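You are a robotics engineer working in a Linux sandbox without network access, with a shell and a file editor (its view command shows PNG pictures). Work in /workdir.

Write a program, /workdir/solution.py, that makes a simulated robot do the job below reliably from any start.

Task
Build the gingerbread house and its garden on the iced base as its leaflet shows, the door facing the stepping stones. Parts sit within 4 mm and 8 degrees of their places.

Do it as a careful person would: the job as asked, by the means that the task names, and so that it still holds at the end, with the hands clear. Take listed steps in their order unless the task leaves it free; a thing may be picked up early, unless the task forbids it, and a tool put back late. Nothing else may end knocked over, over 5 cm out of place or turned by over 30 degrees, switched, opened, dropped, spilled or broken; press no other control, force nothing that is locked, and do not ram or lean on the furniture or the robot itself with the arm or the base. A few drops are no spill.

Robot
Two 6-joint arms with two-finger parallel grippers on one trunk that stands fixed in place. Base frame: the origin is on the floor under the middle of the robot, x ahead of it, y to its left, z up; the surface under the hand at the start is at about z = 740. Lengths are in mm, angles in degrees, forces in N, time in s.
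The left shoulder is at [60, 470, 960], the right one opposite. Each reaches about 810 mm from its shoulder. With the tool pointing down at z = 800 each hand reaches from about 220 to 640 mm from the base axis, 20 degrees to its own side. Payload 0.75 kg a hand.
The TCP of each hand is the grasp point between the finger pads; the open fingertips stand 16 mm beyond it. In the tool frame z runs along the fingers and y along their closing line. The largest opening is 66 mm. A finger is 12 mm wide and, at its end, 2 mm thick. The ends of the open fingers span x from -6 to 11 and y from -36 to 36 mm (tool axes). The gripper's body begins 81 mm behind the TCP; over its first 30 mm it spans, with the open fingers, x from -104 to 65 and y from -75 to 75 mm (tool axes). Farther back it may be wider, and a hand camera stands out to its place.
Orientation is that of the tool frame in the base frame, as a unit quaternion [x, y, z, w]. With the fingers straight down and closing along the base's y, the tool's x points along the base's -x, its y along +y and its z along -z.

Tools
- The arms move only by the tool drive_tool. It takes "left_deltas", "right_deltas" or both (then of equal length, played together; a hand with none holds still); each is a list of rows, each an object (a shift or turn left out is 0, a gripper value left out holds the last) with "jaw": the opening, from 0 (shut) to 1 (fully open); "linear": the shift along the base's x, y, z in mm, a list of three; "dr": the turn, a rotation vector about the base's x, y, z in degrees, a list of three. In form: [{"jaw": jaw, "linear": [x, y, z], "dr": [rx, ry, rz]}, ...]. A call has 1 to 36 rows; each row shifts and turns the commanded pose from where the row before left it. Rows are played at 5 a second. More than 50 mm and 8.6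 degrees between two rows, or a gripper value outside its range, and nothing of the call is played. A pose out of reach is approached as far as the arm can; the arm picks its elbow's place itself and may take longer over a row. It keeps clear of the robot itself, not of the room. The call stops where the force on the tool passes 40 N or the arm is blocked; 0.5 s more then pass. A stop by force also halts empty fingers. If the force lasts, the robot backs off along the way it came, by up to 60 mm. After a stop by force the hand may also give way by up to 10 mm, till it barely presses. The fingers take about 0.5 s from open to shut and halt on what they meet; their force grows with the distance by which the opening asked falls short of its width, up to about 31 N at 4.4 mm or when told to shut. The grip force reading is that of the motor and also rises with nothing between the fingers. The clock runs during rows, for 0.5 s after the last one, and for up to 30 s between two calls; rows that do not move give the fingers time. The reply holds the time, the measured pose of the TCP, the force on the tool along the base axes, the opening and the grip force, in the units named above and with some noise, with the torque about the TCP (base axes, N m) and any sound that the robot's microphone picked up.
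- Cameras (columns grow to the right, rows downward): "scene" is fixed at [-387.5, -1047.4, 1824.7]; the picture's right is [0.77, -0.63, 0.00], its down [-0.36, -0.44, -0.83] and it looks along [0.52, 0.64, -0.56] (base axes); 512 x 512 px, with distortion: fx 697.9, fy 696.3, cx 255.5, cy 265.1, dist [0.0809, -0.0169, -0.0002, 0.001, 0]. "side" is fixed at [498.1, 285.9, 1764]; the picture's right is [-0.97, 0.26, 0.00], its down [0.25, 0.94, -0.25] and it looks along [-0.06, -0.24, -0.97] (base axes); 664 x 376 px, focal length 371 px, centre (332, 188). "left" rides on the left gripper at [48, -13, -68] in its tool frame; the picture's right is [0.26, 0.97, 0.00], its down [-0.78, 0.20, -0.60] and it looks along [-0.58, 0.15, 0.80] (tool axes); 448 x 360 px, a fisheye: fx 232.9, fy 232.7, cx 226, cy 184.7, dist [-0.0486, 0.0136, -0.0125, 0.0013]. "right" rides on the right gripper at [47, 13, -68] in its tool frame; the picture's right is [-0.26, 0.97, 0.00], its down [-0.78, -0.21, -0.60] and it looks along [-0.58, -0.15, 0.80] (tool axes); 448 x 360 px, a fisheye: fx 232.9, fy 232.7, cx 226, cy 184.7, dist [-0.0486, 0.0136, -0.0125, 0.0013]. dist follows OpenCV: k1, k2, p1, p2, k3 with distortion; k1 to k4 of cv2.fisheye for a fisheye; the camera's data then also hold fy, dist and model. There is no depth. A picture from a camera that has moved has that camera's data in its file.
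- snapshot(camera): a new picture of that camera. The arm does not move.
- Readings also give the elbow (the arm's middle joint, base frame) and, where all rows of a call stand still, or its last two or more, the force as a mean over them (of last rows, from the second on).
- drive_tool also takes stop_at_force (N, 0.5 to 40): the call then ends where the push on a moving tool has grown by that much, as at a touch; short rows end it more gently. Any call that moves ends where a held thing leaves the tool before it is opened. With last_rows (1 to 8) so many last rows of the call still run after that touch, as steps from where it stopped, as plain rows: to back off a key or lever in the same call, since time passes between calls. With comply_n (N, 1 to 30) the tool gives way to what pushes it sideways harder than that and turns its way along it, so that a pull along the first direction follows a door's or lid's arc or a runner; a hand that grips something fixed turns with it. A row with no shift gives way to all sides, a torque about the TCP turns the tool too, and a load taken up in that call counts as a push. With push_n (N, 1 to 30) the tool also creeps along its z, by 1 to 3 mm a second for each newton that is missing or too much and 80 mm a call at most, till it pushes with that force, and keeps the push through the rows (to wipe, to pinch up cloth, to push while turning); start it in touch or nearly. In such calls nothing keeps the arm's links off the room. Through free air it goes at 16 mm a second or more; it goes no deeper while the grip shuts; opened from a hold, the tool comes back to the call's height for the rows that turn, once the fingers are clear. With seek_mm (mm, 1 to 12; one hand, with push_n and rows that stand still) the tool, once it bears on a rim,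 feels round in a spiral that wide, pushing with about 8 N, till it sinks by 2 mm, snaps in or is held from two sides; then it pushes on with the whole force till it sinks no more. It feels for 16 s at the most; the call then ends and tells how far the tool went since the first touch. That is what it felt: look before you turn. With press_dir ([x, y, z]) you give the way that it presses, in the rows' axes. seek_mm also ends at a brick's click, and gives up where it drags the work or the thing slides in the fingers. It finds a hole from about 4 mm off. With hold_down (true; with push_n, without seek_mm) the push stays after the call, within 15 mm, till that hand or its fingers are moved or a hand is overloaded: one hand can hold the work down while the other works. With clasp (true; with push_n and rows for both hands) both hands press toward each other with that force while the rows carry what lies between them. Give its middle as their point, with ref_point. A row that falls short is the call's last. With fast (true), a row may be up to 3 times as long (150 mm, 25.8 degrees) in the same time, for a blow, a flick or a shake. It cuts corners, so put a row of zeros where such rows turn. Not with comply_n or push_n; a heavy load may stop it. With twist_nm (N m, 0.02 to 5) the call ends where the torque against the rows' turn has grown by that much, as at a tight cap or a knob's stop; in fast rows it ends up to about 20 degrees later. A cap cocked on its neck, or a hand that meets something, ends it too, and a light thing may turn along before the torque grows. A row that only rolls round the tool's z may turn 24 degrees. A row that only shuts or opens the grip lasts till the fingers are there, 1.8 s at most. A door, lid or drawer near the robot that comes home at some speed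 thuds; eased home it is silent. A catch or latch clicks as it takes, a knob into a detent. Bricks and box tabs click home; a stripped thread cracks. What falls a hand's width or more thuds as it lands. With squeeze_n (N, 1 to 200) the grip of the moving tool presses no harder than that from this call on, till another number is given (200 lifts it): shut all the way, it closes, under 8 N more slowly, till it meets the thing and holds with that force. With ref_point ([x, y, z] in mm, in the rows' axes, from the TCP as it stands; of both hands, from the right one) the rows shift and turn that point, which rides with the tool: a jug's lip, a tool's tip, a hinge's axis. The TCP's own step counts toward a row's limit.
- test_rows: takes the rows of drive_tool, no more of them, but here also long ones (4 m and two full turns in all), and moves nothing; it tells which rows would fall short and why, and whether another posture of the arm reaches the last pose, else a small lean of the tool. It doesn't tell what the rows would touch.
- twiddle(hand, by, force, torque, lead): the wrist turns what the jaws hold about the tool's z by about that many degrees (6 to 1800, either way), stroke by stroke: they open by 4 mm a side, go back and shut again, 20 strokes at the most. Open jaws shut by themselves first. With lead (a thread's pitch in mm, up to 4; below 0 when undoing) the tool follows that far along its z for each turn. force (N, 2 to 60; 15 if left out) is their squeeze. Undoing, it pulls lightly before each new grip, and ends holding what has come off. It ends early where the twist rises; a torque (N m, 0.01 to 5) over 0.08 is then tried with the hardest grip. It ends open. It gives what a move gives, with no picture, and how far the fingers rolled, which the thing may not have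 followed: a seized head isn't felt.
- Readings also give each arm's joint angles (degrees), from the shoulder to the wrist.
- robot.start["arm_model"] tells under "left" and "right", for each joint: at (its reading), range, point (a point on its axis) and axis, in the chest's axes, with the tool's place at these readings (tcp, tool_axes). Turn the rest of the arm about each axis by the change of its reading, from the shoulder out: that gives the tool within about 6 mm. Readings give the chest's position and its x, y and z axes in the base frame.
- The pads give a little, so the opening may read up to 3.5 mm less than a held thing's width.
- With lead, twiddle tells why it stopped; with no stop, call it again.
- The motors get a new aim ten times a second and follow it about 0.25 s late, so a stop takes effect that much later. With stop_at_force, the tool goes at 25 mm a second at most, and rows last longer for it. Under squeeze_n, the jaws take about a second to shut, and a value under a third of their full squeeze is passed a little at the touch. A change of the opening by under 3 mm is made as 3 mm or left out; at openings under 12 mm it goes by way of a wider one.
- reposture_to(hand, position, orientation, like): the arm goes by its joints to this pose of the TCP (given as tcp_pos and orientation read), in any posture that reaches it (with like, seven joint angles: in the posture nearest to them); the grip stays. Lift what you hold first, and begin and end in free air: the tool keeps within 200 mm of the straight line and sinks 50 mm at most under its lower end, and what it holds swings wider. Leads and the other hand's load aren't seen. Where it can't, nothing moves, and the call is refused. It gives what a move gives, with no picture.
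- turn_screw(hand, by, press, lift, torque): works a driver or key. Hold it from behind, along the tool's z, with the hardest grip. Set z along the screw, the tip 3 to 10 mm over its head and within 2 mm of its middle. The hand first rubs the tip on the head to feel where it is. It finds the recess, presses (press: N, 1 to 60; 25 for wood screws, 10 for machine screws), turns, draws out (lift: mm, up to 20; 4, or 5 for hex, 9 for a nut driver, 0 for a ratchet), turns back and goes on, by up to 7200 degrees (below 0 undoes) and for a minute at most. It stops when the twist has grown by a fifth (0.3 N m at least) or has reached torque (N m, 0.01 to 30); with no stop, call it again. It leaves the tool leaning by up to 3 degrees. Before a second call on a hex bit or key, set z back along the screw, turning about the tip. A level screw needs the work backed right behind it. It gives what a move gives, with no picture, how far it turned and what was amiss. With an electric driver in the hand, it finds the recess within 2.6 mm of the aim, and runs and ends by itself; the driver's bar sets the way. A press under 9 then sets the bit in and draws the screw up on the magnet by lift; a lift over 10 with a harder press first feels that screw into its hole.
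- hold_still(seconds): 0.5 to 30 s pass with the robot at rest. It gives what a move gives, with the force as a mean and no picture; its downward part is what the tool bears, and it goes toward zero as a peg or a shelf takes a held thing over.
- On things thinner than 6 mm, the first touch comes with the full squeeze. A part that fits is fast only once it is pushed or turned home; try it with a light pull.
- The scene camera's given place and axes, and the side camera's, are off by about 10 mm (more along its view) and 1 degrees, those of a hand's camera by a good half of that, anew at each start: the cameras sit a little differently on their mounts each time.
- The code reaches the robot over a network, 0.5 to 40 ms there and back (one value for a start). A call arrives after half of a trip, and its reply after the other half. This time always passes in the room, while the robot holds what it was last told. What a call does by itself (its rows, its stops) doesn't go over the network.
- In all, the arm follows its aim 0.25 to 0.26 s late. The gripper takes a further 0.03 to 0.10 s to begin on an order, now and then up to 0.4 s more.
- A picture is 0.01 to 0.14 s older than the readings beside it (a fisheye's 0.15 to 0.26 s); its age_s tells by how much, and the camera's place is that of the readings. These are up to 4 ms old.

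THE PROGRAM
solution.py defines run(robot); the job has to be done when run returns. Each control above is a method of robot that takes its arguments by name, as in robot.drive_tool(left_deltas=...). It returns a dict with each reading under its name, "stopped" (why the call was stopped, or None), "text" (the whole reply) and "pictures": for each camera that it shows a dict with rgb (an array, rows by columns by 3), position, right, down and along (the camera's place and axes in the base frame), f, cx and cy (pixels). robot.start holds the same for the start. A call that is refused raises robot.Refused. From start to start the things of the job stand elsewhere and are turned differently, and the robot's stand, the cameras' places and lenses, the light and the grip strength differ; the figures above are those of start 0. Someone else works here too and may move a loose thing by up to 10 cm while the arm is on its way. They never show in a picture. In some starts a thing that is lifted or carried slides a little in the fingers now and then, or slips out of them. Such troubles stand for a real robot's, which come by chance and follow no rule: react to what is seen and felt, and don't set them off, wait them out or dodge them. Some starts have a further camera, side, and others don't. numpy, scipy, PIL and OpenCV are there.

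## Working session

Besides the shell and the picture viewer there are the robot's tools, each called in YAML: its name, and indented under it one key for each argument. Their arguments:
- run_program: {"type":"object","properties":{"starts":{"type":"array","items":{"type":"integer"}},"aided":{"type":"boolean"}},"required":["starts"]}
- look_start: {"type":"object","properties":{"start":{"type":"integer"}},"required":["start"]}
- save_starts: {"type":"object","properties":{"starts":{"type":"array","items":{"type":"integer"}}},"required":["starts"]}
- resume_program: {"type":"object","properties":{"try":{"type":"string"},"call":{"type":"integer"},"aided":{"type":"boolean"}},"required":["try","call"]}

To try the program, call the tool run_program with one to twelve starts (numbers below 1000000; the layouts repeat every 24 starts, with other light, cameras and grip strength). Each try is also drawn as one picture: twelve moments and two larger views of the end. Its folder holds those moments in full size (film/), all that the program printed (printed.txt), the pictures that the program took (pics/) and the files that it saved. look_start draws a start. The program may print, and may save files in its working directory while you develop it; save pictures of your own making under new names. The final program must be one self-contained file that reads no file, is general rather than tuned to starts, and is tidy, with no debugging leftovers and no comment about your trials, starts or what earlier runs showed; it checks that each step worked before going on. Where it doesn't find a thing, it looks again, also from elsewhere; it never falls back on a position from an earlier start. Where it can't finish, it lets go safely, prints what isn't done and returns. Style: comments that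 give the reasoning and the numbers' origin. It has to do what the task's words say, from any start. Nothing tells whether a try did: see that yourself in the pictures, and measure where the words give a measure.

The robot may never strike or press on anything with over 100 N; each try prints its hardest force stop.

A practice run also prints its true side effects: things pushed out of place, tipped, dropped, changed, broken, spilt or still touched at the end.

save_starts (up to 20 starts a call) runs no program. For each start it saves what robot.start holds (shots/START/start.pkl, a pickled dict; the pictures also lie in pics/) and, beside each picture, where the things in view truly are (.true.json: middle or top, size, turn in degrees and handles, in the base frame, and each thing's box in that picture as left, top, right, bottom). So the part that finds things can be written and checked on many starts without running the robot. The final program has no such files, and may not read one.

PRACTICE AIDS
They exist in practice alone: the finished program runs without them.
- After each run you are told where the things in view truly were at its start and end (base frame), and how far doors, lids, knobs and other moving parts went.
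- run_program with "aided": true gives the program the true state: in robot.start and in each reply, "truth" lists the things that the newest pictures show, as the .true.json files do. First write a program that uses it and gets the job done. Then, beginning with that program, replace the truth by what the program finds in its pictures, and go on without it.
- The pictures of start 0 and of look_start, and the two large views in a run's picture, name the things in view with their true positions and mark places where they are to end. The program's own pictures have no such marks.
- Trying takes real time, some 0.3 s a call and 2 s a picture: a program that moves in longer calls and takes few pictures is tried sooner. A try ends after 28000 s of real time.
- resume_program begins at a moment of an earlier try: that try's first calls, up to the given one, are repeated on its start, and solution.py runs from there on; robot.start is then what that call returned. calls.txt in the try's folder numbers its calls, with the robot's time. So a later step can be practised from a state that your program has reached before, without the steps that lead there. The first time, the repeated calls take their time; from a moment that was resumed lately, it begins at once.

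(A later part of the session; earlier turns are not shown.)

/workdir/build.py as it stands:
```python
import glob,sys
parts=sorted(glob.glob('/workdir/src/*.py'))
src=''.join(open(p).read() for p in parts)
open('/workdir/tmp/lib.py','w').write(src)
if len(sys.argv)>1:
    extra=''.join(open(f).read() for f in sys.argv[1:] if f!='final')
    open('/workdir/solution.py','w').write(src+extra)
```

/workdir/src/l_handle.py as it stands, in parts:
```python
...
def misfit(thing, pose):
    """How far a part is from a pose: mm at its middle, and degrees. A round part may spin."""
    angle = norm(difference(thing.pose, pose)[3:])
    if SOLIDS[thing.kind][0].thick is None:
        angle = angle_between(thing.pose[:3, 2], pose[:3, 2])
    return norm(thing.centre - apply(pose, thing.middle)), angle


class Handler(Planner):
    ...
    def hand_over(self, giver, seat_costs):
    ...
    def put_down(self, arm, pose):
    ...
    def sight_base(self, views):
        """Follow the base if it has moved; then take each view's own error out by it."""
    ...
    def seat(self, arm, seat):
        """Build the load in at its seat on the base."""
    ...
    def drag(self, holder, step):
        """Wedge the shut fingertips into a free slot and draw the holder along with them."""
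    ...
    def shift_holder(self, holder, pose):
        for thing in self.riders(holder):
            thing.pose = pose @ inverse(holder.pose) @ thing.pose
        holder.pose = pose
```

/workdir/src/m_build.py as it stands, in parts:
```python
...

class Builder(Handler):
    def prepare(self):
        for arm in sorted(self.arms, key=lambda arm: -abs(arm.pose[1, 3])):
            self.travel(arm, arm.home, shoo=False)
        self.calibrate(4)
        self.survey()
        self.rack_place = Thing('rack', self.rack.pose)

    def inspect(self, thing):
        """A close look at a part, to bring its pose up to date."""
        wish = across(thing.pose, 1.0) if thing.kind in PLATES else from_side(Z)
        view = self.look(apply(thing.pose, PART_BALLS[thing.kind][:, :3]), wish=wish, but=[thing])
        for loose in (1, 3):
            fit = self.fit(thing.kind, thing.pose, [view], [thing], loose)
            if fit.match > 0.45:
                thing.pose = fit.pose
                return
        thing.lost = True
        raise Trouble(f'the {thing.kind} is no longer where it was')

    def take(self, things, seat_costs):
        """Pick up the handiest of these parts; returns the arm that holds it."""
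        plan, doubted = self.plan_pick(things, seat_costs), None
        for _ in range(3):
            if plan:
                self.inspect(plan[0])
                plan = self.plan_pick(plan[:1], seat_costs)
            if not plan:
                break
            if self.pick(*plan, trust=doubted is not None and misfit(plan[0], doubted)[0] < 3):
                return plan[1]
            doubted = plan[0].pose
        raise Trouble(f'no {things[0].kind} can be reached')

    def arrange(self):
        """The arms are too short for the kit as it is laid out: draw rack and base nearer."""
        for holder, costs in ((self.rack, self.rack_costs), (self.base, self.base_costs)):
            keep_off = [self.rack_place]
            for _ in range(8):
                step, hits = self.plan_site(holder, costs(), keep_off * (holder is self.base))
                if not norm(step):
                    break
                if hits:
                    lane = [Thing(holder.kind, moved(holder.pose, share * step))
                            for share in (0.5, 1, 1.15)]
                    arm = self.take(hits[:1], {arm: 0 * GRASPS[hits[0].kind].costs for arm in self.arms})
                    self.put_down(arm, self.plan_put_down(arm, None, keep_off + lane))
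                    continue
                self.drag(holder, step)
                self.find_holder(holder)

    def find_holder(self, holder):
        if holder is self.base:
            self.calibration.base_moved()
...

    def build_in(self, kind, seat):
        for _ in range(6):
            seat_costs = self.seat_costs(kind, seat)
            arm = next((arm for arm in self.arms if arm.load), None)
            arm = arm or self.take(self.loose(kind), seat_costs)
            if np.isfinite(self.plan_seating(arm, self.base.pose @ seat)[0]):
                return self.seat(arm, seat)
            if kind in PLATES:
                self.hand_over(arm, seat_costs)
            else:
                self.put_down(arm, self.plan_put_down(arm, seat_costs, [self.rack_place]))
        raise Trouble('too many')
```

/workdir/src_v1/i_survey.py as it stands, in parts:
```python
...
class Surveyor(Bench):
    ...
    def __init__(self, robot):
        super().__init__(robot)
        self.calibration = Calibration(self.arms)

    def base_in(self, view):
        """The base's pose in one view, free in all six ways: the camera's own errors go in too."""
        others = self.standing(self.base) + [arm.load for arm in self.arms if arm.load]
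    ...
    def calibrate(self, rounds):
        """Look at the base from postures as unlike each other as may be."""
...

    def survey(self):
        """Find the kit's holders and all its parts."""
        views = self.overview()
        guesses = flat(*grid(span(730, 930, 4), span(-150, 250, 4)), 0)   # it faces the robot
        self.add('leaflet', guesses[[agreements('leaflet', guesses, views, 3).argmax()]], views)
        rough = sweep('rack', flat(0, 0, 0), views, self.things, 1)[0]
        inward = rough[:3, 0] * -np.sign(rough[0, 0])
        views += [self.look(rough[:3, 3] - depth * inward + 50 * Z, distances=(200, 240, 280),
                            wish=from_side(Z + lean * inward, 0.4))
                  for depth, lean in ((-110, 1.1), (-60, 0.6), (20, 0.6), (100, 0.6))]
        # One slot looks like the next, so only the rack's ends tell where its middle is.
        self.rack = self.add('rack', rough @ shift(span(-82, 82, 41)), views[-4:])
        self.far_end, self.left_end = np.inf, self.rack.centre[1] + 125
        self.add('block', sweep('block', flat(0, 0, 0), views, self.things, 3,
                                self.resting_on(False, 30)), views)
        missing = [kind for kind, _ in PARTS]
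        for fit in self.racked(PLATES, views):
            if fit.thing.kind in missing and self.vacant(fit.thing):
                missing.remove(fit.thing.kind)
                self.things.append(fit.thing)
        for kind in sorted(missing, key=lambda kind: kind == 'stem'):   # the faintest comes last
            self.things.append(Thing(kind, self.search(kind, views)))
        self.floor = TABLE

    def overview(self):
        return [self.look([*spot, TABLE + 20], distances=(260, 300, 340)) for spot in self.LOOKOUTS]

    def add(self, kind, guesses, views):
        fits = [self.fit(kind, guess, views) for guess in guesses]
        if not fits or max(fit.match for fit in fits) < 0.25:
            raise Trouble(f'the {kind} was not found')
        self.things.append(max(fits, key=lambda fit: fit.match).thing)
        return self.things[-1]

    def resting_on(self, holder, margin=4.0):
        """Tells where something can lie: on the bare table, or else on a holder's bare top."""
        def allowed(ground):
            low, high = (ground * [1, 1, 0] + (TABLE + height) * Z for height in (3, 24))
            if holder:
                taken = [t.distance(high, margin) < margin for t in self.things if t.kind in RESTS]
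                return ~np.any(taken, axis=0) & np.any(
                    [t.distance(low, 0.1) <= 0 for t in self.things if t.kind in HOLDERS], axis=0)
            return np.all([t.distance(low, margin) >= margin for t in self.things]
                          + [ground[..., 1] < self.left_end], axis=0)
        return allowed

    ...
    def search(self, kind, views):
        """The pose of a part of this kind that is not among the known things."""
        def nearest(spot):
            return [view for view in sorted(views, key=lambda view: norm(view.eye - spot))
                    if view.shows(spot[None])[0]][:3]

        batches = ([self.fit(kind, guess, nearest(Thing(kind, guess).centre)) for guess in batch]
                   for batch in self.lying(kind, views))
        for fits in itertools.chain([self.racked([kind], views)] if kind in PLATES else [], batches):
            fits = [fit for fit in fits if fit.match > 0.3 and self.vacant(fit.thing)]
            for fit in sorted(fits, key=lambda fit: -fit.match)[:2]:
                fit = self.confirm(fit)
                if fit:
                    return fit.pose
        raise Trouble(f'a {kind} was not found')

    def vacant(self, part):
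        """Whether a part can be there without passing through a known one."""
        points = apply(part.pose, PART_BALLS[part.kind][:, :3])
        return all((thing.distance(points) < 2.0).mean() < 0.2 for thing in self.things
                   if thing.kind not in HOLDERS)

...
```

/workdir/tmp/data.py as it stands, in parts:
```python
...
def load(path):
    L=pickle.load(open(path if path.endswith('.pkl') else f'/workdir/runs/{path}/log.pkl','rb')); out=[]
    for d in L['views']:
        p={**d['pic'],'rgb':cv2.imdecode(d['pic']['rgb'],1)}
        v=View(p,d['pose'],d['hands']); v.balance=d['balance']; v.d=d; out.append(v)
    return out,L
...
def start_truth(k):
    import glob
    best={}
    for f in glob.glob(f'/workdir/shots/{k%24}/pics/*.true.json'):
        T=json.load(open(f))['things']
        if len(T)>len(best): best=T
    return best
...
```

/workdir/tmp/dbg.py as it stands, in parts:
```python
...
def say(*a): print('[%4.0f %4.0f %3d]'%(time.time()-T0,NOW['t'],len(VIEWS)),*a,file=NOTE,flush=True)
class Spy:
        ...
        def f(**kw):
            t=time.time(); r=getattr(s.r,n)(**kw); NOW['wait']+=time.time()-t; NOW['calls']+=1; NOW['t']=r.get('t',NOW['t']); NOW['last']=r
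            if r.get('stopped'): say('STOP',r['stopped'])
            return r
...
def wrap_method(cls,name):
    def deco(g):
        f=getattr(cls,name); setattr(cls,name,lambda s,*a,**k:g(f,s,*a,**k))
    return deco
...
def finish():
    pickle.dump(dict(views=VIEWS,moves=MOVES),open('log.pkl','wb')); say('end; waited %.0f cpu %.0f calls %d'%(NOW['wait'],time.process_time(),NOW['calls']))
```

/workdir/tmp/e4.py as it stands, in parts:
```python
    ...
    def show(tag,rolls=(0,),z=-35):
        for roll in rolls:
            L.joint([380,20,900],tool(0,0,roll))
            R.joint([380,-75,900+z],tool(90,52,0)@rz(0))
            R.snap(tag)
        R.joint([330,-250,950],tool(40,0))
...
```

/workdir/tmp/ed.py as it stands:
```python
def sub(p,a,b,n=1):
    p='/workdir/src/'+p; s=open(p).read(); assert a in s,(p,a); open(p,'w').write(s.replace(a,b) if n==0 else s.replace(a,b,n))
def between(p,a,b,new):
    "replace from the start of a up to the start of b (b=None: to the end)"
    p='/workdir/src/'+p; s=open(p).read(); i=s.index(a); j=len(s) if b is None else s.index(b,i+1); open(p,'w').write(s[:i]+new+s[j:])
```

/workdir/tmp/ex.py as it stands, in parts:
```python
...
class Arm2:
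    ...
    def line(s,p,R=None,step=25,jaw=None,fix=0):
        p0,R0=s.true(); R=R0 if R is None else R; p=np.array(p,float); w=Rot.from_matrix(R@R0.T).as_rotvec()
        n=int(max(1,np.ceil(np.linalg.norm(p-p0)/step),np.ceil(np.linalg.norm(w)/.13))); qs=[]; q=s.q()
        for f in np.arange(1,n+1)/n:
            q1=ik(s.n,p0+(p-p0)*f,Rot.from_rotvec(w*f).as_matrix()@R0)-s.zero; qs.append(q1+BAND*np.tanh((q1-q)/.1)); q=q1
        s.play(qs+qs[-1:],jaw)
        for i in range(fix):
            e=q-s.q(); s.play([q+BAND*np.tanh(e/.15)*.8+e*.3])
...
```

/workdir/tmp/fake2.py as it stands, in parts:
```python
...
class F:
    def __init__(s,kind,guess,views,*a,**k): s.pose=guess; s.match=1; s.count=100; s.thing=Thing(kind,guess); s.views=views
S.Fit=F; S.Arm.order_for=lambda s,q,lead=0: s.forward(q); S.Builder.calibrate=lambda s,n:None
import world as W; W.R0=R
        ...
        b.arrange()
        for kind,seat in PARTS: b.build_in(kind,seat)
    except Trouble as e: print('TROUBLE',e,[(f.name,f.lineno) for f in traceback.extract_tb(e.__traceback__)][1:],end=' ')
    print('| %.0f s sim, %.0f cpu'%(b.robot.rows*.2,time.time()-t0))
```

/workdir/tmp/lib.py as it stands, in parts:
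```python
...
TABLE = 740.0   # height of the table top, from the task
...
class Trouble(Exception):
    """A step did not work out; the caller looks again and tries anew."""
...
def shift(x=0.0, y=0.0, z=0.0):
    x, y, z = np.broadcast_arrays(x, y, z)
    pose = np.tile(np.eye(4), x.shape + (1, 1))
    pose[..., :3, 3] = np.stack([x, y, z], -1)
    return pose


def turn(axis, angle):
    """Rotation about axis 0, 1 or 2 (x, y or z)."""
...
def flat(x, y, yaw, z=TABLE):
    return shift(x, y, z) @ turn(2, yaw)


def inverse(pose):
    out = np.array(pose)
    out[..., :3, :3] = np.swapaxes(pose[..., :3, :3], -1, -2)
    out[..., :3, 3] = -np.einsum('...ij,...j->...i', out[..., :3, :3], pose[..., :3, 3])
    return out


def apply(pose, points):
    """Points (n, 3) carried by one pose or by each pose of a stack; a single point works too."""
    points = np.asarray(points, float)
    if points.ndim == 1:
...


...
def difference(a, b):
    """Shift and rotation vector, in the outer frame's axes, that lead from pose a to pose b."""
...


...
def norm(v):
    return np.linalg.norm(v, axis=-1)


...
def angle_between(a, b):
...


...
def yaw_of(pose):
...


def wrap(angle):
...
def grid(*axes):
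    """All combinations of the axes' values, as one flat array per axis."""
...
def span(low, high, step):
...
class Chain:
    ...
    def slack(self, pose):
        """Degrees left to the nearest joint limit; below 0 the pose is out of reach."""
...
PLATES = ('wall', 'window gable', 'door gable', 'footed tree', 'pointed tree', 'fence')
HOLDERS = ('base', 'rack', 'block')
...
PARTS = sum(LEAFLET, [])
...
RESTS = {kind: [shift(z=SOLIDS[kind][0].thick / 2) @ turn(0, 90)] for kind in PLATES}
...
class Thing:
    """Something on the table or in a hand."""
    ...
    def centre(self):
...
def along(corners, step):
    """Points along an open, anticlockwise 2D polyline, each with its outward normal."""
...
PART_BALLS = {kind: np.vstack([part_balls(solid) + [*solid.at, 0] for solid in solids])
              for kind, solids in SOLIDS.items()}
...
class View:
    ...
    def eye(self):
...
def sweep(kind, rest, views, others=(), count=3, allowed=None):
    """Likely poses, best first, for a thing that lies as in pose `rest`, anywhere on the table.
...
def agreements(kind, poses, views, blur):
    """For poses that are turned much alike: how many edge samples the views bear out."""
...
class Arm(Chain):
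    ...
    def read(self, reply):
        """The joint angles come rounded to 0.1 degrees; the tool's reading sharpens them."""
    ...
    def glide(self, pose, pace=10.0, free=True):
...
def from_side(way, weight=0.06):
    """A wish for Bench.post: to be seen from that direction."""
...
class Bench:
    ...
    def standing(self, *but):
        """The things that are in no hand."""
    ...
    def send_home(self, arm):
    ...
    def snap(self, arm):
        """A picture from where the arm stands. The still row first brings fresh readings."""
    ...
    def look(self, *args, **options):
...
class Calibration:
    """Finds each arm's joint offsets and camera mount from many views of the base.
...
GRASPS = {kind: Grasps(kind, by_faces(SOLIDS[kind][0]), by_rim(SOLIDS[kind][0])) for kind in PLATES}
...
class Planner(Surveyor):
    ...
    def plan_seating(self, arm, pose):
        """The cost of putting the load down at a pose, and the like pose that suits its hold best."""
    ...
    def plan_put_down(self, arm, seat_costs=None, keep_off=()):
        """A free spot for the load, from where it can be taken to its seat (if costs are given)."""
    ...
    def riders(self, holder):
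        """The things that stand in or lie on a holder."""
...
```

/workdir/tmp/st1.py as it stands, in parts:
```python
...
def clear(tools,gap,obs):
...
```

```bash
cd /workdir; python3 - <<'E'
import sys; sys.path.insert(0,'tmp')
from ed import *
sub('i_survey.py',"        self.calibration = Calibration(self.arms)\n","        self.calibration = Calibration(self.arms)\n        self.missing = [kind for kind, _ in PARTS]   # the parts whose place is not known\n        self.overviews = 0\n")
between('i_survey.py','    def survey(self):','    def resting_on','''    def survey(self):
        """Find the kit's holders and all its parts."""
        self.things, views = [self.base], self.overview()
        guesses = flat(*grid(span(730, 930, 4), span(-150, 250, 4)), 0)   # it faces the robot
        self.things.append(self.best_fit(
            'leaflet', guesses[[agreements('leaflet', guesses, views, 3).argmax()]], views).thing)
        rack = self.find_rack(views).thing
        self.things.append(rack)
        self.far_end, self.left_end = np.inf, rack.centre[1] + 125
        self.things.append(self.find_block(views).thing)
        self.rack = rack
        self.find_missing(views)
        self.floor = TABLE

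    def overview(self):
        """Pictures of the whole table, each time from other places."""
        offset = 45 * bool(self.overviews) * turn(2, 137.5 * self.overviews)[:3, 0]
        views, self.overviews = [], self.overviews + 1
        for spot in self.LOOKOUTS:
            with contextlib.suppress(Trouble):
                views.append(self.look([*spot, TABLE + 20] + offset, distances=(260, 300, 340)))
        return views

    def best_fit(self, kind, guesses, views, but=()):
        fits = [self.fit(kind, guess, views, but) for guess in guesses]
        if not fits or max(fit.match for fit in fits) < 0.25:
            raise Trouble(f'the {kind} was not found')
        return max(fits, key=lambda fit: fit.match)

    def find_rack(self, views, but=()):
        """Adds slanting views to the list: from above, a plate in the rack is a mere line."""
        others = [thing for thing in self.things if thing not in but]
        for rough in sweep('rack', flat(0, 0, 0), views, others, 1):
            inward = rough[:3, 0] * -np.sign(rough[0, 0])
            views += [self.look(rough[:3, 3] - depth * inward + 50 * Z, distances=(200, 240, 280),
                                wish=from_side(Z + lean * inward, 0.4))
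                      for depth, lean in ((-110, 1.1), (-60, 0.6), (20, 0.6), (100, 0.6))]
            # One slot looks like the next, so only the rack's ends tell where its middle is.
            return self.best_fit('rack', rough @ shift(span(-82, 82, 41)), views[-4:], but)
        raise Trouble('the rack was not found')

    def find_block(self, views, but=()):
        others = [thing for thing in self.things if thing not in but]
        guesses = sweep('block', flat(0, 0, 0), views, others, 3, self.resting_on(False, 30, but))
        return self.best_fit('block', guesses, views, but)

    def find_base(self, views, but=()):
        others = [thing for thing in self.things if thing not in but]
        return self.best_fit('base', sweep('base', flat(0, 0, 0), views, others), views, but)

    def find_missing(self, views):
        racked = [kind for kind in PLATES if kind in self.missing]
        for fit in self.racked(racked, views):
            if fit.thing.kind in self.missing and self.vacant(fit.thing):
                self.missing.remove(fit.thing.kind)
                self.things.append(fit.thing)
        for kind in sorted(self.missing, key=lambda kind: kind == 'stem'):   # the faintest is last
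            with contextlib.suppress(Trouble):
                self.things.append(Thing(kind, self.search(kind, views)))
                self.missing.remove(kind)

''')
sub('i_survey.py','''    def resting_on(self, holder, margin=4.0):
        """Tells where something can lie: on the bare table, or else on a holder's bare top."""
        def allowed(ground):''','''    def resting_on(self, holder, margin=4.0, but=()):
        """Tells where something can lie: on the bare table, or else on a holder's bare top."""
        things = self.standing(*but)

        def allowed(ground):''')
sub('i_survey.py',"margin for t in self.things if t.kind in RESTS]","margin for t in things if t.kind in RESTS]")
sub('i_survey.py',"<= 0 for t in self.things if t.kind in HOLDERS]","<= 0 for t in things if t.kind in HOLDERS]")
sub('i_survey.py',">= margin for t in self.things]",">= margin for t in things]")
sub('i_survey.py','''        for fits in itertools.chain([self.racked([kind], views)] if kind in PLATES else [], batches):
''','''        for fits in batches:
''')
between('m_build.py','class Builder','    def inspect','''# What rests on a part of each kind. While that is built in, the part cannot be set right.
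BEARS = {'wall': ('window gable', 'door gable'), 'window gable': ('roof',), 'door gable': ('roof',),
         'roof': ('candy stick',), 'footed tree': ('pointed tree',), 'stem': ('cap',)}


class Builder(Handler):
    def __init__(self, robot):
        super().__init__(robot)
        self.rack_place = None   # where the rack stood at first
        self.arranged = False    # base and rack stand within reach
        self.doubtful = False    # something may have moved unseen

    def todo(self):
        """The places on the leaflet that are still empty, in its order."""
        done = [thing.seat for thing in self.things if thing.seat is not None]
        return [(kind, seat) for kind, seat in PARTS if not any(
            norm(seat[:3, 3] - other[:3, 3]) < 1 for other in done)]

    def go_home(self):
        for arm in sorted(self.arms, key=lambda arm: -abs(arm.pose[1, 3])):
            with contextlib.suppress(Trouble):
                self.send_home(arm)

    def prepare(self):
        self.go_home()
        self.calibrate(4)
        self.survey()
        self.rack_place, self.doubtful = Thing('rack', self.rack.pose), bool(self.missing)

    def take_stock(self):
        """After a mishap: look the table over, follow the holders, and find what is lost."""
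        self.go_home()
        self.missing += [thing.kind for thing in self.things if thing.lost]
        self.things = [thing for thing in self.things if not thing.lost]
        self.floor = TABLE + 125
        try:
            views = self.overview()
            for holder in [thing for thing in self.things if thing.kind in HOLDERS]:
                self.follow(holder, views)
        finally:
            self.floor = TABLE
        self.find_missing(views)
        self.doubtful = False

    def follow(self, holder, views):
        """If a holder has been moved, find it; what it carries has gone along."""
        fit = self.fit(holder.kind, holder.pose, views, [holder])
        if fit.match < 0.5:
            find = {'base': self.find_base, 'rack': self.find_rack, 'block': self.find_block}
            with contextlib.suppress(Trouble):
                found = find[holder.kind](views, [holder, *self.riders(holder)])
                fit = found if found.match > fit.match + 0.15 else fit
        if norm(fit.thing.centre - holder.centre) > 4 and fit.match > 0.3:
            yaw = yaw_of(fit.pose)
            yaw += 180 * (holder is self.rack and abs(wrap(yaw - yaw_of(holder.pose))) > 90)
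            self.shift_holder(holder, flat(*fit.pose[:2, 3], yaw, holder.pose[2, 3]))
            self.arranged = False

''')
between('m_build.py','    def build_in',None,'''    def verify(self, thing, views):
        """See that a built-in part is at its seat, or else count it as loose again."""
        pose = self.base.pose @ thing.seat
        spots, fits = apply(pose, PART_BALLS[thing.kind][:, :3]), []
        # What is to take another part must stand upright; a lollipop leans as far as its hole lets it.
        slant = 3.5 if thing.kind in ('wall', 'footed tree') else 12 if thing.kind == 'lollipop' else 6
        for side in (None, pose[:3, 1], -pose[:3, 1], pose[:3, 0]):
            if side is not None:
                with contextlib.suppress(Trouble):
                    views = views[-1:] + [self.look(spots, wish=from_side(side + Z), but=[thing])]
            self.sight_base(views)
            pose = self.base.pose @ thing.seat
            for loose in (0.7, 2.5):
                fits.append(self.fit(thing.kind, pose, views, [thing], loose))
                off, angle = misfit(fits[-1].thing, pose)
                if fits[-1].match > 0.45 and off < 2.5 + slant / 6 and angle < slant:
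                    return
        fit = max(fits, key=lambda fit: fit.match)
        if fit.count > 25 and not any(other.seat is not None and other.kind in BEARS.get(thing.kind, ())
                                      and norm(other.centre - thing.centre) < 70
                                      for other in self.things):
            thing.pose, thing.seat, thing.lost = fit.pose, None, fit.match < 0.45
            raise Trouble(f'the {thing.kind} is not at its place')

    def build_in(self, kind, seat):
        """One step toward getting a part to this seat."""
        arm = next((arm for arm in self.arms if arm.load), None)
        strays = [thing for thing in self.riders(self.base) if thing.seat is None]
        if arm and arm.load.kind != kind:
            self.put_down(arm, self.plan_put_down(arm, None, [self.rack_place]))
            return
        seat_costs = self.seat_costs(kind, seat)
        if arm and np.isfinite(self.plan_seating(arm, self.base.pose @ seat)[0]):
            self.verify(arm.load, self.seat(arm, seat))
        elif arm and kind in PLATES:
            self.hand_over(arm, seat_costs)
        elif arm:
            self.put_down(arm, self.plan_put_down(arm, seat_costs, [self.rack_place]))
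        elif strays and strays[0].kind != kind:
            self.take(strays[:1])
        elif self.loose(kind):
            self.take(strays[:1] or self.loose(kind), seat_costs)
        else:
            raise Trouble(f'no {kind} can be found')

    def step(self):
        """Do the next thing that needs doing; returns whether all is done."""
        if not self.rack_place:
            self.prepare()
        elif self.doubtful:
            self.take_stock()
        elif not self.arranged and not any(arm.load for arm in self.arms):
            self.arrange()
        elif self.todo():
            self.build_in(*self.todo()[0])
        else:
            self.put_rack_back()
            self.go_home()
            return True
        return False

    def put_rack_back(self):
        for _ in range(3):
            step = (self.rack_place.centre - self.rack.centre) * [1, 1, 0]
            if norm(step) > 20:
                self.drag(self.rack, step)
                self.find_holder(self.rack)

    def work(self):
        """Go on till all is done, or till a dozen steps in a row have built nothing in."""
        idle, least = 0, len(PARTS)
        while idle < 24:
            try:
                if self.step():
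                    return
            except Trouble as trouble:
                print(f'Looking again: {trouble}.')
                self.doubtful = True
            idle = 0 if len(self.todo()) < least else idle + 1
            least = min(least, len(self.todo()))
''')
sub('m_build.py',"    def take(self, things, seat_costs):\n        \"\"\"Pick up the handiest of these parts; returns the arm that holds it.\"\"\"\n","    def take(self, things, seat_costs=None):\n        \"\"\"Pick up the handiest of these parts; returns the arm that holds it.\"\"\"\n        seat_costs = seat_costs or {arm: 0 * GRASPS[things[0].kind].costs for arm in self.arms}\n")
sub('m_build.py',"arm = self.take(hits[:1], {arm: 0 * GRASPS[hits[0].kind].costs for arm in self.arms})","arm = self.take(hits[:1])")
sub('m_build.py',"                self.find_holder(holder)\n\n    def find_holder","                self.find_holder(holder)\n        self.arranged = True\n\n    def find_holder")
sub('l_handle.py',"        holder.pose = pose\n","        holder.pose = pose\n")
E
cat > tmp/e16.py <<'E'
def trace(cls,name,show=lambda s,a,r:''):
    @wrap_method(cls,name)
    def _(f,s,*a,**k):
        try: r=f(s,*a,**k)
        except Trouble as e:
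            if not hasattr(e,'told'): e.told=1; say(name,'TROUBLE',e,[(x.name,x.lineno) for x in traceback.extract_tb(e.__traceback__) if x.name not in('_','<lambda>')])
            raise
        t=show(s,a,r)
        if t is not None: say(name,t)
        return r
def tinfo(t): return '%s %s'%(t.kind,t.centre.round())
trace(Handler,'pick',lambda s,a,r:'%s %s %s tilt %.0f gap %.1f slack %.0f'%(r,tinfo(a[0]),a[1].name,angle_between(a[1].pose[:3,2],-Z),a[1].gap,a[1].slack(a[1].pose)))
trace(Handler,'hand_over',lambda s,a,r:'%s'%s.other(a[0]).pose[:3,3].round()); trace(Handler,'put_down',lambda s,a,r:a[1][:3,3].round()); trace(Handler,'drag',lambda s,a,r:'%s %s'%(tinfo(a[0]),a[1]))
trace(Builder,'find_holder',lambda s,a,r:'%s %.0f'%(tinfo(a[0]),yaw_of(a[0].pose)))
LASTFIT=[]
@wrap_method(Fit,'__init__')
def _(f,s,*a,**k): f(s,*a,**k); LASTFIT.append(s); del LASTFIT[:-12]
def finfo(f): return 'm%.2f n%d %s'%(f.match,f.count,f.step.round(1))
@wrap_method(Handler,'gauge')
def _(f,s,arm,views):
    LASTFIT.clear(); r=f(s,arm,views); b=max(LASTFIT,key=lambda x:x.match-.03*LASTFIT.index(x))
    say('  gauge v%d'%len(views),'try%d'%LASTFIT.index(b),finfo(b),('AT %s'%difference(np.eye(4),inverse(s.base.pose@LOW[0])@arm.load.pose).round(1)) if LOW else ''); return r
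trace(Handler,'sight_base',lambda s,a,r:None if min(f.match for f in LASTFIT[-1-len(a[0]):])>.7 and max(norm(f.step[:3]) for f in LASTFIT[-1-len(a[0]):])<2 else ' | '.join('m%.2f n%d %s'%(f.match,f.count,f.step[:3].round(1)) for f in LASTFIT[-1-len(a[0]):]))
trace(Builder,'inspect',lambda s,a,r:tinfo(a[0])+finfo(LASTFIT[-1]))
trace(Builder,'verify',lambda s,a,r:'SEATED '+tinfo(a[0])+finfo(LASTFIT[-1]))
trace(Builder,'follow',lambda s,a,r:tinfo(a[0])+finfo(LASTFIT[-1]))
trace(Builder,'take_stock',lambda s,a,r:'missing %s'%s.missing)
trace(Builder,'prepare',lambda s,a,r:'missing %s %s'%(s.missing,[tinfo(t) for t in s.things if t.kind not in PLATES]))
trace(Builder,'step',lambda s,a,r:None)
@wrap_method(Handler,'close_on')
def _(f,s,arm,thing,grasp,width):
    say('  pregrasp',finfo(LASTFIT[-1]))
    try: f(s,arm,thing,grasp,width)
    finally: say('  closed %.1f/%.0f force %.1f'%(arm.gap,width,NOW['last'][arm.name+'_grip_force']),difference(np.eye(4),inverse(thing.pose@grasp)@arm.pose).round(1))
LOW=[]
@wrap_method(Handler,'lower')
def _(f,s,arm,seat,*a):
    LOW.append(seat); say('lower',arm.load.kind,arm.name,'tilt %.0f slack %.0f'%(angle_between(arm.pose[:3,2],-Z),arm.slack(arm.pose))); B[:]=[s]
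    try: return f(s,arm,seat,*a)
    finally: LOW.clear()
B=[]
@wrap_method(Arm,'glide')
def _(f,s,goal,*a,**k):
    f(s,goal,*a,**k)
    if LOW:
        P=inverse(B[0].base.pose@LOW[0]); say('    aim',(P@goal@s.hold)[:3,3].round(1),'err',difference(P@goal@s.hold,P@s.load.pose).round(1))
@wrap_method(Surveyor,'confirm')
def _(f,s,fit):
    r=f(s,fit); say('confirm',fit.thing.kind,fit.thing.centre.round(),round(fit.match,2),r and round(r.match,2)); return r
SKIP=[]; LIMIT=[1e9]
@wrap_method(Builder,'todo')
def _(f,s): return [p for p in f(s) if p[0] not in SKIP]
@wrap_method(Builder,'step')
def _(f,s):
    if NOW['t']>LIMIT[0]: raise KeyError('time')
    pickle.dump(dict(views=VIEWS,moves=MOVES),open('log.pkl','wb'))
    return f(s)
def layout(robot):
    b=[t for t in robot.start['truth'] if 'base' in t['name']][0]['centre']
    return min(BASES,key=lambda k:norm(np.array(BASES[k])-b[:2]))
HOUSE=['wall','window gable','door gable','roof','candy stick']; GARDEN=[k for k in RESTS if k not in HOUSE]
def run(robot):
    setup(robot); b=Builder(Spy(robot))
    try: b.work(); say('TODO',[k for k,_ in b.todo()])
    except Exception: say(traceback.format_exc()); b.snap(b.arms[0])
    finish()
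E
cd tmp; python3 - <<'E'
from data import *
print(start_truth(0)[0] if isinstance(start_truth(0),list) else start_truth(0))
B={k:tuple(round(x) for x in [t for t in start_truth(k) if 'base' in t['name']][0]['centre'][:2]) for k in range(24)}
open('e16.py','a').write('BASES=%r\n'%B); print(B)
V,L=load('022_start17'); print(V[45].d['truth'][:2])
E
```

```text
{'name': 'iced base', 'centre': [505.0, 56.0, 749.0], 'size': [268.0, 200.0, 18.0], 'yaw': 179.0, 'tilt': 0, 'foot_top_z': [740.0, 758.0], 'box': [257, 159, 358, 248]}
{0: (505, 56), 1: (556, 67), 2: (472, 41), 3: (449, 77), 4: (506, 42), 5: (544, 73), 6: (509, 30), 7: (552, -20), 8: (552, -70), 9: (447, -7), 10: (509, -70), 11: (556, -12), 12: (566, 28), 13: (527, -49), 14: (538, 37), 15: (531, -86), 16: (632, -109), 17: (537, 42), 18: (535, -165), 19: (536, -48), 20: (538, -41), 21: (538, 41), 22: (539, 89), 23: (563, -21)}
[{'name': 'iced base', 'centre': [359.0, 56.0, 749.0], 'size': [268.0, 200.0, 18.0], 'yaw': -92.0, 'tilt': 0, 'foot_top_z': [740.0, 758.0]}, {'name': 'side wall', 'centre': [383.0, 135.0, 796.0], 'size': [108.0, 7.0, 60.0], 'yaw': 178.0, 'tilt': 6, 'foot_top_z': [761.0, 831.0]}]
```

```bash
cd /workdir; cat > tmp/s1.py <<'E'
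def setup(robot):
    k=layout(robot); LIMIT[0]=1400
    SKIP[:]=GARDEN if k in (17,5) else HOUSE
    if k in (14,3): SKIP.extend(['footed tree','pointed tree'])
    if k in (13,20): SKIP.extend(['stem','cap','lollipop'])
E
python3 - <<'E'
import sys; sys.path.insert(0,'/workdir/tmp')
s=open('/workdir/tmp/fake2.py').read()
s=s.replace("        for kind,seat in PARTS: b.build_in(kind,seat)\n","""        for n in range(70):
            if b.step(): break
        else: print('ENDLESS',b.todo()[0][0])
""").replace("S.Builder.calibrate=lambda s,n:None","S.Builder.calibrate=lambda s,n:None; S.Builder.lower=lambda s,arm,seat,*a:(arm.glide(s.base.pose@seat@inverse(arm.hold)),True)[1]")
s=s.replace("s.thing=Thing(kind,guess); s.views=views","s.thing=Thing(kind,guess); s.views=views; s.step=np.zeros(6)")
open('/workdir/tmp/fake2.py','w').write(s)
E
python3 build.py tmp/dbg.py tmp/e16.py tmp/s1.py; cd tmp; (for k in 13; do timeout 500 python3 fake2.py $k; done > a.txt) & (for k in 20; do timeout 500 python3 fake2.py $k; done > b.txt); wait; cat a.txt b.txt
```

```text
13 rack [-120.    0.] loll:R_ base [-180.   20.] wall:L>L2 wall:L>L1 wind:L>L6 door:L>L1 roof:R>R0 roof:R>R1 cand:R>R1 foot:L>L3 foot:L>L1 poin:L>L5 poin:L>L4 stem:R>R2 loll:R>R6 loll:R>R4 cap:R>R1 fenc:L>L4 fenc:L>L1 fenc:L>L1 rack [120.   0.] | 936 s sim, 32 cpu
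20 base [-180.   40.] wall:L>L1 wall:L>L1 wind:L>L0 door:L>L1 roof:R>R1 roof:R>R1 cand:R>R1 foot:L>L2 foot:L>L5 poin:L>L3 poin:L>L6 stem:R>R1 loll:R>R2 loll:R>R2 cap:R>R1 fenc:L>L3 fenc:L~>R3 fenc:L~>R1 | 888 s sim, 38 cpu
```

run_program:
  starts: [13,14,17,20,3,5]
  aided: true

```text
start 13: the program ran to its end; ended at 1415 s after 1025 calls; force stops 0; side effects: house fence1 is still touched; picture: runs/024_start13/film.png
truly, at the start (base frame, mm): iced base middle [527.0, -49.0, 749.0], turned -179.0 degrees; side wall middle [532.0, 215.0, 775.0], turned -103.0 degrees; footed tree half middle [462.0, 277.0, 779.0], turned -103.0 degrees; pointed tree half middle [442.0, 189.0, 782.0], turned -103.0 degrees; side wall middle [572.0, 206.0, 775.0], turned -103.0 degrees; footed tree half middle [482.0, 180.0, 779.0], turned -103.0 degrees; pointed tree half middle [502.0, 268.0, 782.0], turned -103.0 degrees; door gable middle [652.0, 187.0, 791.0], turned -103.0 degrees; window gable middle [612.0, 196.0, 791.0], turned -103.0 degrees; chocolate fence middle [427.0, 306.0, 764.0], turned -103.0 degrees; chocolate fence middle [412.0, 242.0, 764.0], turned -103.0 degrees; chocolate fence middle [397.0, 177.0, 764.0], turned -103.0 degrees; lollipop middle [307.0, -306.0, 747.0], turned 15.0 degrees; roof panel middle [545.0, -286.0, 755.0], turned -16.0 degrees; lollipop middle [348.0, -72.0, 747.0], turned -28.0 degrees; roof panel middle [661.0, -316.0, 755.0], turned 4.0 degrees
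truly, at the end (base frame, mm): iced base middle [348.0, -26.0, 749.0], turned 178.0 degrees; side wall middle [396.0, 211.0, 775.0], turned -102.0 degrees; footed tree half middle [256.0, -78.0, 782.0], turned 177.0 degrees; pointed tree half middle [259.0, -5.0, 795.0], turned 89.0 degrees; side wall middle [432.0, 204.0, 775.0], turned -102.0 degrees; footed tree half middle [258.0, -5.0, 782.0], turned -2.0 degrees; pointed tree half middle [257.0, -77.0, 795.0], turned 88.0 degrees; door gable middle [505.0, 189.0, 791.0], turned -102.0 degrees; window gable middle [465.0, 197.0, 790.0], turned -102.0 degrees; chocolate fence middle [291.0, 298.0, 990.0], turned -34.0 degrees; chocolate fence middle [322.0, 56.0, 768.0], turned -2.0 degrees; chocolate fence middle [447.0, 51.0, 768.0], turned 178.0 degrees; lollipop middle [307.0, -306.0, 747.0], turned 15.0 degrees; roof panel middle [545.0, -286.0, 755.0], turned -16.0 degrees; lollipop middle [256.0, -210.0, 747.0], turned 87.0 degrees; roof panel middle [661.0, -316.0, 755.0], turned 4.0 degrees
Looking again: the fence does not go in.
Looking again: the fence does not go in.
Looking again: no place to look from.

start 14: the program ran to its end; ended at 982 s after 653 calls; force stops 0; side effects: house stalk broken; picture: runs/024_start14/film.png
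truly, at the start (base frame, mm): iced base middle [538.0, 37.0, 749.0], turned -93.0 degrees; side wall middle [492.0, 326.0, 775.0], turned -77.0 degrees; footed tree half middle [402.0, 351.0, 779.0], turned -77.0 degrees; pointed tree half middle [423.0, 263.0, 782.0], turned -77.0 degrees; side wall middle [532.0, 335.0, 775.0], turned -77.0 degrees; footed tree half middle [463.0, 272.0, 779.0], turned -77.0 degrees; pointed tree half middle [442.0, 360.0, 782.0], turned -77.0 degrees; door gable middle [612.0, 354.0, 791.0], turned -77.0 degrees; window gable middle [572.0, 345.0, 791.0], turned -77.0 degrees; chocolate fence middle [358.0, 361.0, 764.0], turned -77.0 degrees; chocolate fence middle [373.0, 297.0, 764.0], turned -77.0 degrees; chocolate fence middle [388.0, 233.0, 764.0], turned -77.0 degrees; lollipop middle [369.0, -248.0, 747.0], turned 159.0 degrees; roof panel middle [251.0, -91.0, 755.0], turned -173.0 degrees; lollipop middle [545.0, -181.0, 747.0], turned 95.0 degrees; roof panel middle [683.0, -274.0, 755.0], turned -152.0 degrees
truly, at the end (base frame, mm): iced base middle [320.0, 34.0, 749.0], turned -96.0 degrees; side wall middle [492.0, 326.0, 775.0], turned -77.0 degrees; footed tree half middle [402.0, 351.0, 779.0], turned -77.0 degrees; pointed tree half middle [423.0, 263.0, 782.0], turned -77.0 degrees; side wall middle [532.0, 335.0, 775.0], turned -77.0 degrees; footed tree half middle [463.0, 272.0, 779.0], turned -77.0 degrees; pointed tree half middle [442.0, 360.0, 782.0], turned -77.0 degrees; door gable middle [612.0, 354.0, 791.0], turned -77.0 degrees; window gable middle [572.0, 345.0, 791.0], turned -77.0 degrees; chocolate fence middle [358.0, 361.0, 764.0], turned -77.0 degrees; chocolate fence middle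 [373.0, 297.0, 764.0], turned -77.0 degrees; chocolate fence middle [388.0, 233.0, 764.0], turned -77.0 degrees; lollipop middle [369.0, -248.0, 747.0], turned 159.0 degrees; roof panel middle [269.0, -212.0, 755.0], turned 59.0 degrees; lollipop middle [545.0, -181.0, 747.0], turned 95.0 degrees; roof panel middle [683.0, -274.0, 755.0], turned -152.0 degrees
Looking again: the stem is no longer where it was.
Looking again: the stem is not at its place.
Looking again: no stem can be found.
Looking again: no stem can be found.
Looking again: no stem can be found.
Looking again: no stem can be found.
Looking again: no stem can be found.
Looking again: no stem can be found.
Looking again: no stem can be found.
Looking again: no stem can be found.

start 17: the program ran to its end; ended at 1044 s after 689 calls; force stops 0; side effects: none; picture: runs/024_start17/film.png
truly, at the start (base frame, mm): iced base middle [537.0, 42.0, 749.0], turned -89.0 degrees; side wall middle [507.0, 317.0, 775.0], turned -88.0 degrees; footed tree half middle [423.0, 358.0, 779.0], turned -88.0 degrees; pointed tree half middle [427.0, 268.0, 782.0], turned -88.0 degrees; side wall middle [548.0, 318.0, 775.0], turned -88.0 degrees; footed tree half middle [468.0, 270.0, 779.0], turned -88.0 degrees; pointed tree half middle [464.0, 360.0, 782.0], turned -88.0 degrees; door gable middle [630.0, 322.0, 791.0], turned -88.0 degrees; window gable middle [589.0, 320.0, 791.0], turned -88.0 degrees; chocolate fence middle [382.0, 377.0, 764.0], turned -88.0 degrees; chocolate fence middle [384.0, 311.0, 764.0], turned -88.0 degrees; chocolate fence middle [387.0, 245.0, 764.0], turned -88.0 degrees; lollipop middle [345.0, -9.0, 747.0], turned 55.0 degrees; roof panel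 middle [549.0, -207.0, 755.0], turned 18.0 degrees; lollipop middle [674.0, -70.0, 747.0], turned 19.0 degrees; roof panel middle [658.0, -200.0, 755.0], turned 0.0 degrees
truly, at the end (base frame, mm): iced base middle [333.0, 37.0, 749.0], turned -94.0 degrees; side wall middle [367.0, 112.0, 779.0], turned 177.0 degrees; footed tree half middle [423.0, 358.0, 779.0], turned -88.0 degrees; pointed tree half middle [427.0, 268.0, 782.0], turned -88.0 degrees; side wall middle [362.0, 28.0, 779.0], turned -4.0 degrees; footed tree half middle [468.0, 270.0, 779.0], turned -88.0 degrees; pointed tree half middle [464.0, 360.0, 782.0], turned -88.0 degrees; door gable middle [324.0, 72.0, 803.0], turned -94.0 degrees; window gable middle [404.0, 67.0, 803.0], turned -93.0 degrees; chocolate fence middle [382.0, 377.0, 764.0], turned -88.0 degrees; chocolate fence middle [384.0, 311.0, 764.0], turned -88.0 degrees; chocolate fence middle [387.0, 245.0, 764.0], turned -88.0 degrees; lollipop middle [261.0, -190.0, 747.0], turned 120.0 degrees; roof panel middle [361.0, 33.0, 832.0], turned -94.0 degrees; lollipop middle [674.0, -70.0, 747.0], turned 19.0 degrees; roof panel middle [367.0, 106.0, 832.0], turned 86.0 degrees
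Looking again: the roof is not at its place.
Looking again: no roof can be found.

start 20: the program ran to its end; ended at 815 s after 558 calls; force stops 0; side effects: none; picture: runs/024_start20/film.png
truly, at the start (base frame, mm): iced base middle [538.0, -41.0, 749.0], turned -3.0 degrees; side wall middle [509.0, 231.0, 775.0], turned -87.0 degrees; footed tree half middle [424.0, 272.0, 779.0], turned -87.0 degrees; pointed tree half middle [429.0, 182.0, 782.0], turned -87.0 degrees; side wall middle [550.0, 233.0, 775.0], turned -87.0 degrees; footed tree half middle [470.0, 184.0, 779.0], turned -87.0 degrees; pointed tree half middle [465.0, 274.0, 782.0], turned -87.0 degrees; door gable middle [631.0, 238.0, 791.0], turned -87.0 degrees; window gable middle [591.0, 236.0, 791.0], turned -87.0 degrees; chocolate fence middle [382.0, 290.0, 764.0], turned -87.0 degrees; chocolate fence middle [386.0, 225.0, 764.0], turned -87.0 degrees; chocolate fence middle [389.0, 159.0, 764.0], turned -87.0 degrees; lollipop middle [445.0, -438.0, 747.0], turned -68.0 degrees; roof panel middle [528.0, -313.0, 755.0], turned -9.0 degrees; lollipop middle [482.0, -183.0, 747.0], turned 65.0 degrees; roof panel middle [638.0, -279.0, 755.0], turned -7.0 degrees
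truly, at the end (base frame, mm): iced base middle [354.0, 2.0, 749.0], turned -5.0 degrees; side wall middle [509.0, 231.0, 775.0], turned -87.0 degrees; footed tree half middle [449.0, 50.0, 782.0], turned -5.0 degrees; pointed tree half middle [443.0, -26.0, 795.0], turned -95.0 degrees; side wall middle [550.0, 233.0, 775.0], turned -87.0 degrees; footed tree half middle [442.0, -25.0, 782.0], turned -5.0 degrees; pointed tree half middle [450.0, 49.0, 795.0], turned -95.0 degrees; door gable middle [631.0, 238.0, 791.0], turned -87.0 degrees; window gable middle [590.0, 236.0, 791.0], turned -87.0 degrees; chocolate fence middle [252.0, -70.0, 768.0], turned 175.0 degrees; chocolate fence middle [377.0, -82.0, 768.0], turned 175.0 degrees; chocolate fence middle [439.0, -88.0, 768.0], turned -5.0 degrees; lollipop middle [445.0, -438.0, 747.0], turned -68.0 degrees; roof panel middle [528.0, -313.0, 755.0], turned -9.0 degrees; lollipop middle [482.0, -183.0, 747.0], turned 65.0 degrees; roof panel middle [638.0, -279.0, 755.0], turned -7.0 degrees

start 3: the program ran to its end; ended at 1094 s after 682 calls; force stops 0; side effects: house stalk broken; picture: runs/024_start3/film.png
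truly, at the start (base frame, mm): iced base middle [449.0, 77.0, 749.0], turned 180.0 degrees; side wall middle [467.0, 318.0, 775.0], turned -89.0 degrees; footed tree half middle [384.0, 361.0, 779.0], turned -89.0 degrees; pointed tree half middle [386.0, 271.0, 782.0], turned -89.0 degrees; side wall middle [508.0, 319.0, 775.0], turned -89.0 degrees; footed tree half middle [427.0, 272.0, 779.0], turned -89.0 degrees; pointed tree half middle [425.0, 362.0, 782.0], turned -89.0 degrees; door gable middle [590.0, 321.0, 791.0], turned -89.0 degrees; window gable middle [549.0, 320.0, 791.0], turned -89.0 degrees; chocolate fence middle [342.0, 381.0, 764.0], turned -89.0 degrees; chocolate fence middle [344.0, 315.0, 764.0], turned -89.0 degrees; chocolate fence middle [345.0, 249.0, 764.0], turned -89.0 degrees; lollipop middle [361.0, -136.0, 747.0], turned 164.0 degrees; roof panel middle [554.0, -166.0, 755.0], turned 14.0 degrees; lollipop middle [281.0, -287.0, 747.0], turned 37.0 degrees; roof panel middle [731.0, -183.0, 755.0], turned -8.0 degrees
truly, at the end (base frame, mm): iced base middle [351.0, 39.0, 749.0], turned -178.0 degrees; side wall middle [467.0, 318.0, 775.0], turned -89.0 degrees; footed tree half middle [384.0, 361.0, 779.0], turned -89.0 degrees; pointed tree half middle [386.0, 271.0, 782.0], turned -89.0 degrees; side wall middle [508.0, 319.0, 775.0], turned -89.0 degrees; footed tree half middle [427.0, 272.0, 779.0], turned -89.0 degrees; pointed tree half middle [425.0, 362.0, 782.0], turned -89.0 degrees; door gable middle [590.0, 321.0, 791.0], turned -89.0 degrees; window gable middle [549.0, 320.0, 791.0], turned -89.0 degrees; chocolate fence middle [342.0, 381.0, 764.0], turned -89.0 degrees; chocolate fence middle [344.0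, 315.0, 764.0], turned -89.0 degrees; chocolate fence middle [345.0, 249.0, 764.0], turned -89.0 degrees; lollipop middle [361.0, -136.0, 747.0], turned 164.0 degrees; roof panel middle [554.0, -166.0, 755.0], turned 14.0 degrees; lollipop middle [281.0, -287.0, 747.0], turned 37.0 degrees; roof panel middle [731.0, -183.0, 755.0], turned -8.0 degrees
Looking again: the stem is not at its place.
Looking again: no stem can be found.
Looking again: no stem can be found.
Looking again: no stem can be found.
Looking again: no stem can be found.
Looking again: no stem can be found.
Looking again: no stem can be found.
Looking again: no stem can be found.
Looking again: no stem can be found.
Looking again: no stem can be found.
Looking again: no stem can be found.

start 5: the program ran to its end; ended at 1281 s after 847 calls; force stops 0; side effects: house ridge is still touched; picture: runs/024_start5/film.png
truly, at the start (base frame, mm): iced base middle [544.0, 73.0, 749.0], turned -89.0 degrees; side wall middle [486.0, 367.0, 775.0], turned -90.0 degrees; footed tree half middle [403.0, 411.0, 779.0], turned -90.0 degrees; pointed tree half middle [404.0, 321.0, 782.0], turned -90.0 degrees; side wall middle [527.0, 367.0, 775.0], turned -90.0 degrees; footed tree half middle [445.0, 322.0, 779.0], turned -90.0 degrees; pointed tree half middle [444.0, 412.0, 782.0], turned -90.0 degrees; door gable middle [609.0, 368.0, 791.0], turned -90.0 degrees; window gable middle [568.0, 368.0, 791.0], turned -90.0 degrees; chocolate fence middle [362.0, 432.0, 764.0], turned -90.0 degrees; chocolate fence middle [363.0, 366.0, 764.0], turned -90.0 degrees; chocolate fence middle [363.0, 300.0, 764.0], turned -90.0 degrees; lollipop middle [368.0, 126.0, 747.0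], turned 61.0 degrees; roof panel middle [553.0, -154.0, 755.0], turned 2.0 degrees; lollipop middle [402.0, 184.0, 747.0], turned -169.0 degrees; roof panel middle [675.0, -192.0, 755.0], turned 6.0 degrees
truly, at the end (base frame, mm): iced base middle [325.0, 64.0, 749.0], turned -92.0 degrees; side wall middle [355.0, 141.0, 779.0], turned 178.0 degrees; footed tree half middle [403.0, 411.0, 779.0], turned -90.0 degrees; pointed tree half middle [404.0, 321.0, 782.0], turned -90.0 degrees; side wall middle [352.0, 57.0, 779.0], turned -2.0 degrees; footed tree half middle [445.0, 322.0, 779.0], turned -90.0 degrees; pointed tree half middle [444.0, 412.0, 782.0], turned -90.0 degrees; door gable middle [313.0, 101.0, 803.0], turned 87.0 degrees; window gable middle [395.0, 98.0, 803.0], turned -92.0 degrees; chocolate fence middle [362.0, 432.0, 764.0], turned -90.0 degrees; chocolate fence middle [363.0, 366.0, 764.0], turned -90.0 degrees; chocolate fence middle [363.0, 300.0, 764.0], turned -90.0 degrees; lollipop middle [270.0, -102.0, 747.0], turned -54.0 degrees; roof panel middle [354.0, 62.0, 832.0], turned -92.0 degrees; lollipop middle [264.0, 255.0, 747.0], turned 154.0 degrees; roof panel middle [354.0, 136.0, 832.0], turned 88.0 degrees
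Looking again: the candy stick does not sit right in the hand.
Looking again: no free spot for the candy stick.
Looking again: no free spot for the candy stick.
Looking again: no free spot for the candy stick.
Looking again: no free spot for the candy stick.
Looking again: no free spot for the candy stick.
Looking again: no free spot for the candy stick.
Looking again: no free spot for the candy stick.
Looking again: no free spot for the candy stick.
Looking again: no free spot for the candy stick.
Looking again: no free spot for the candy stick.
Looking again: no free spot for the candy stick.
```

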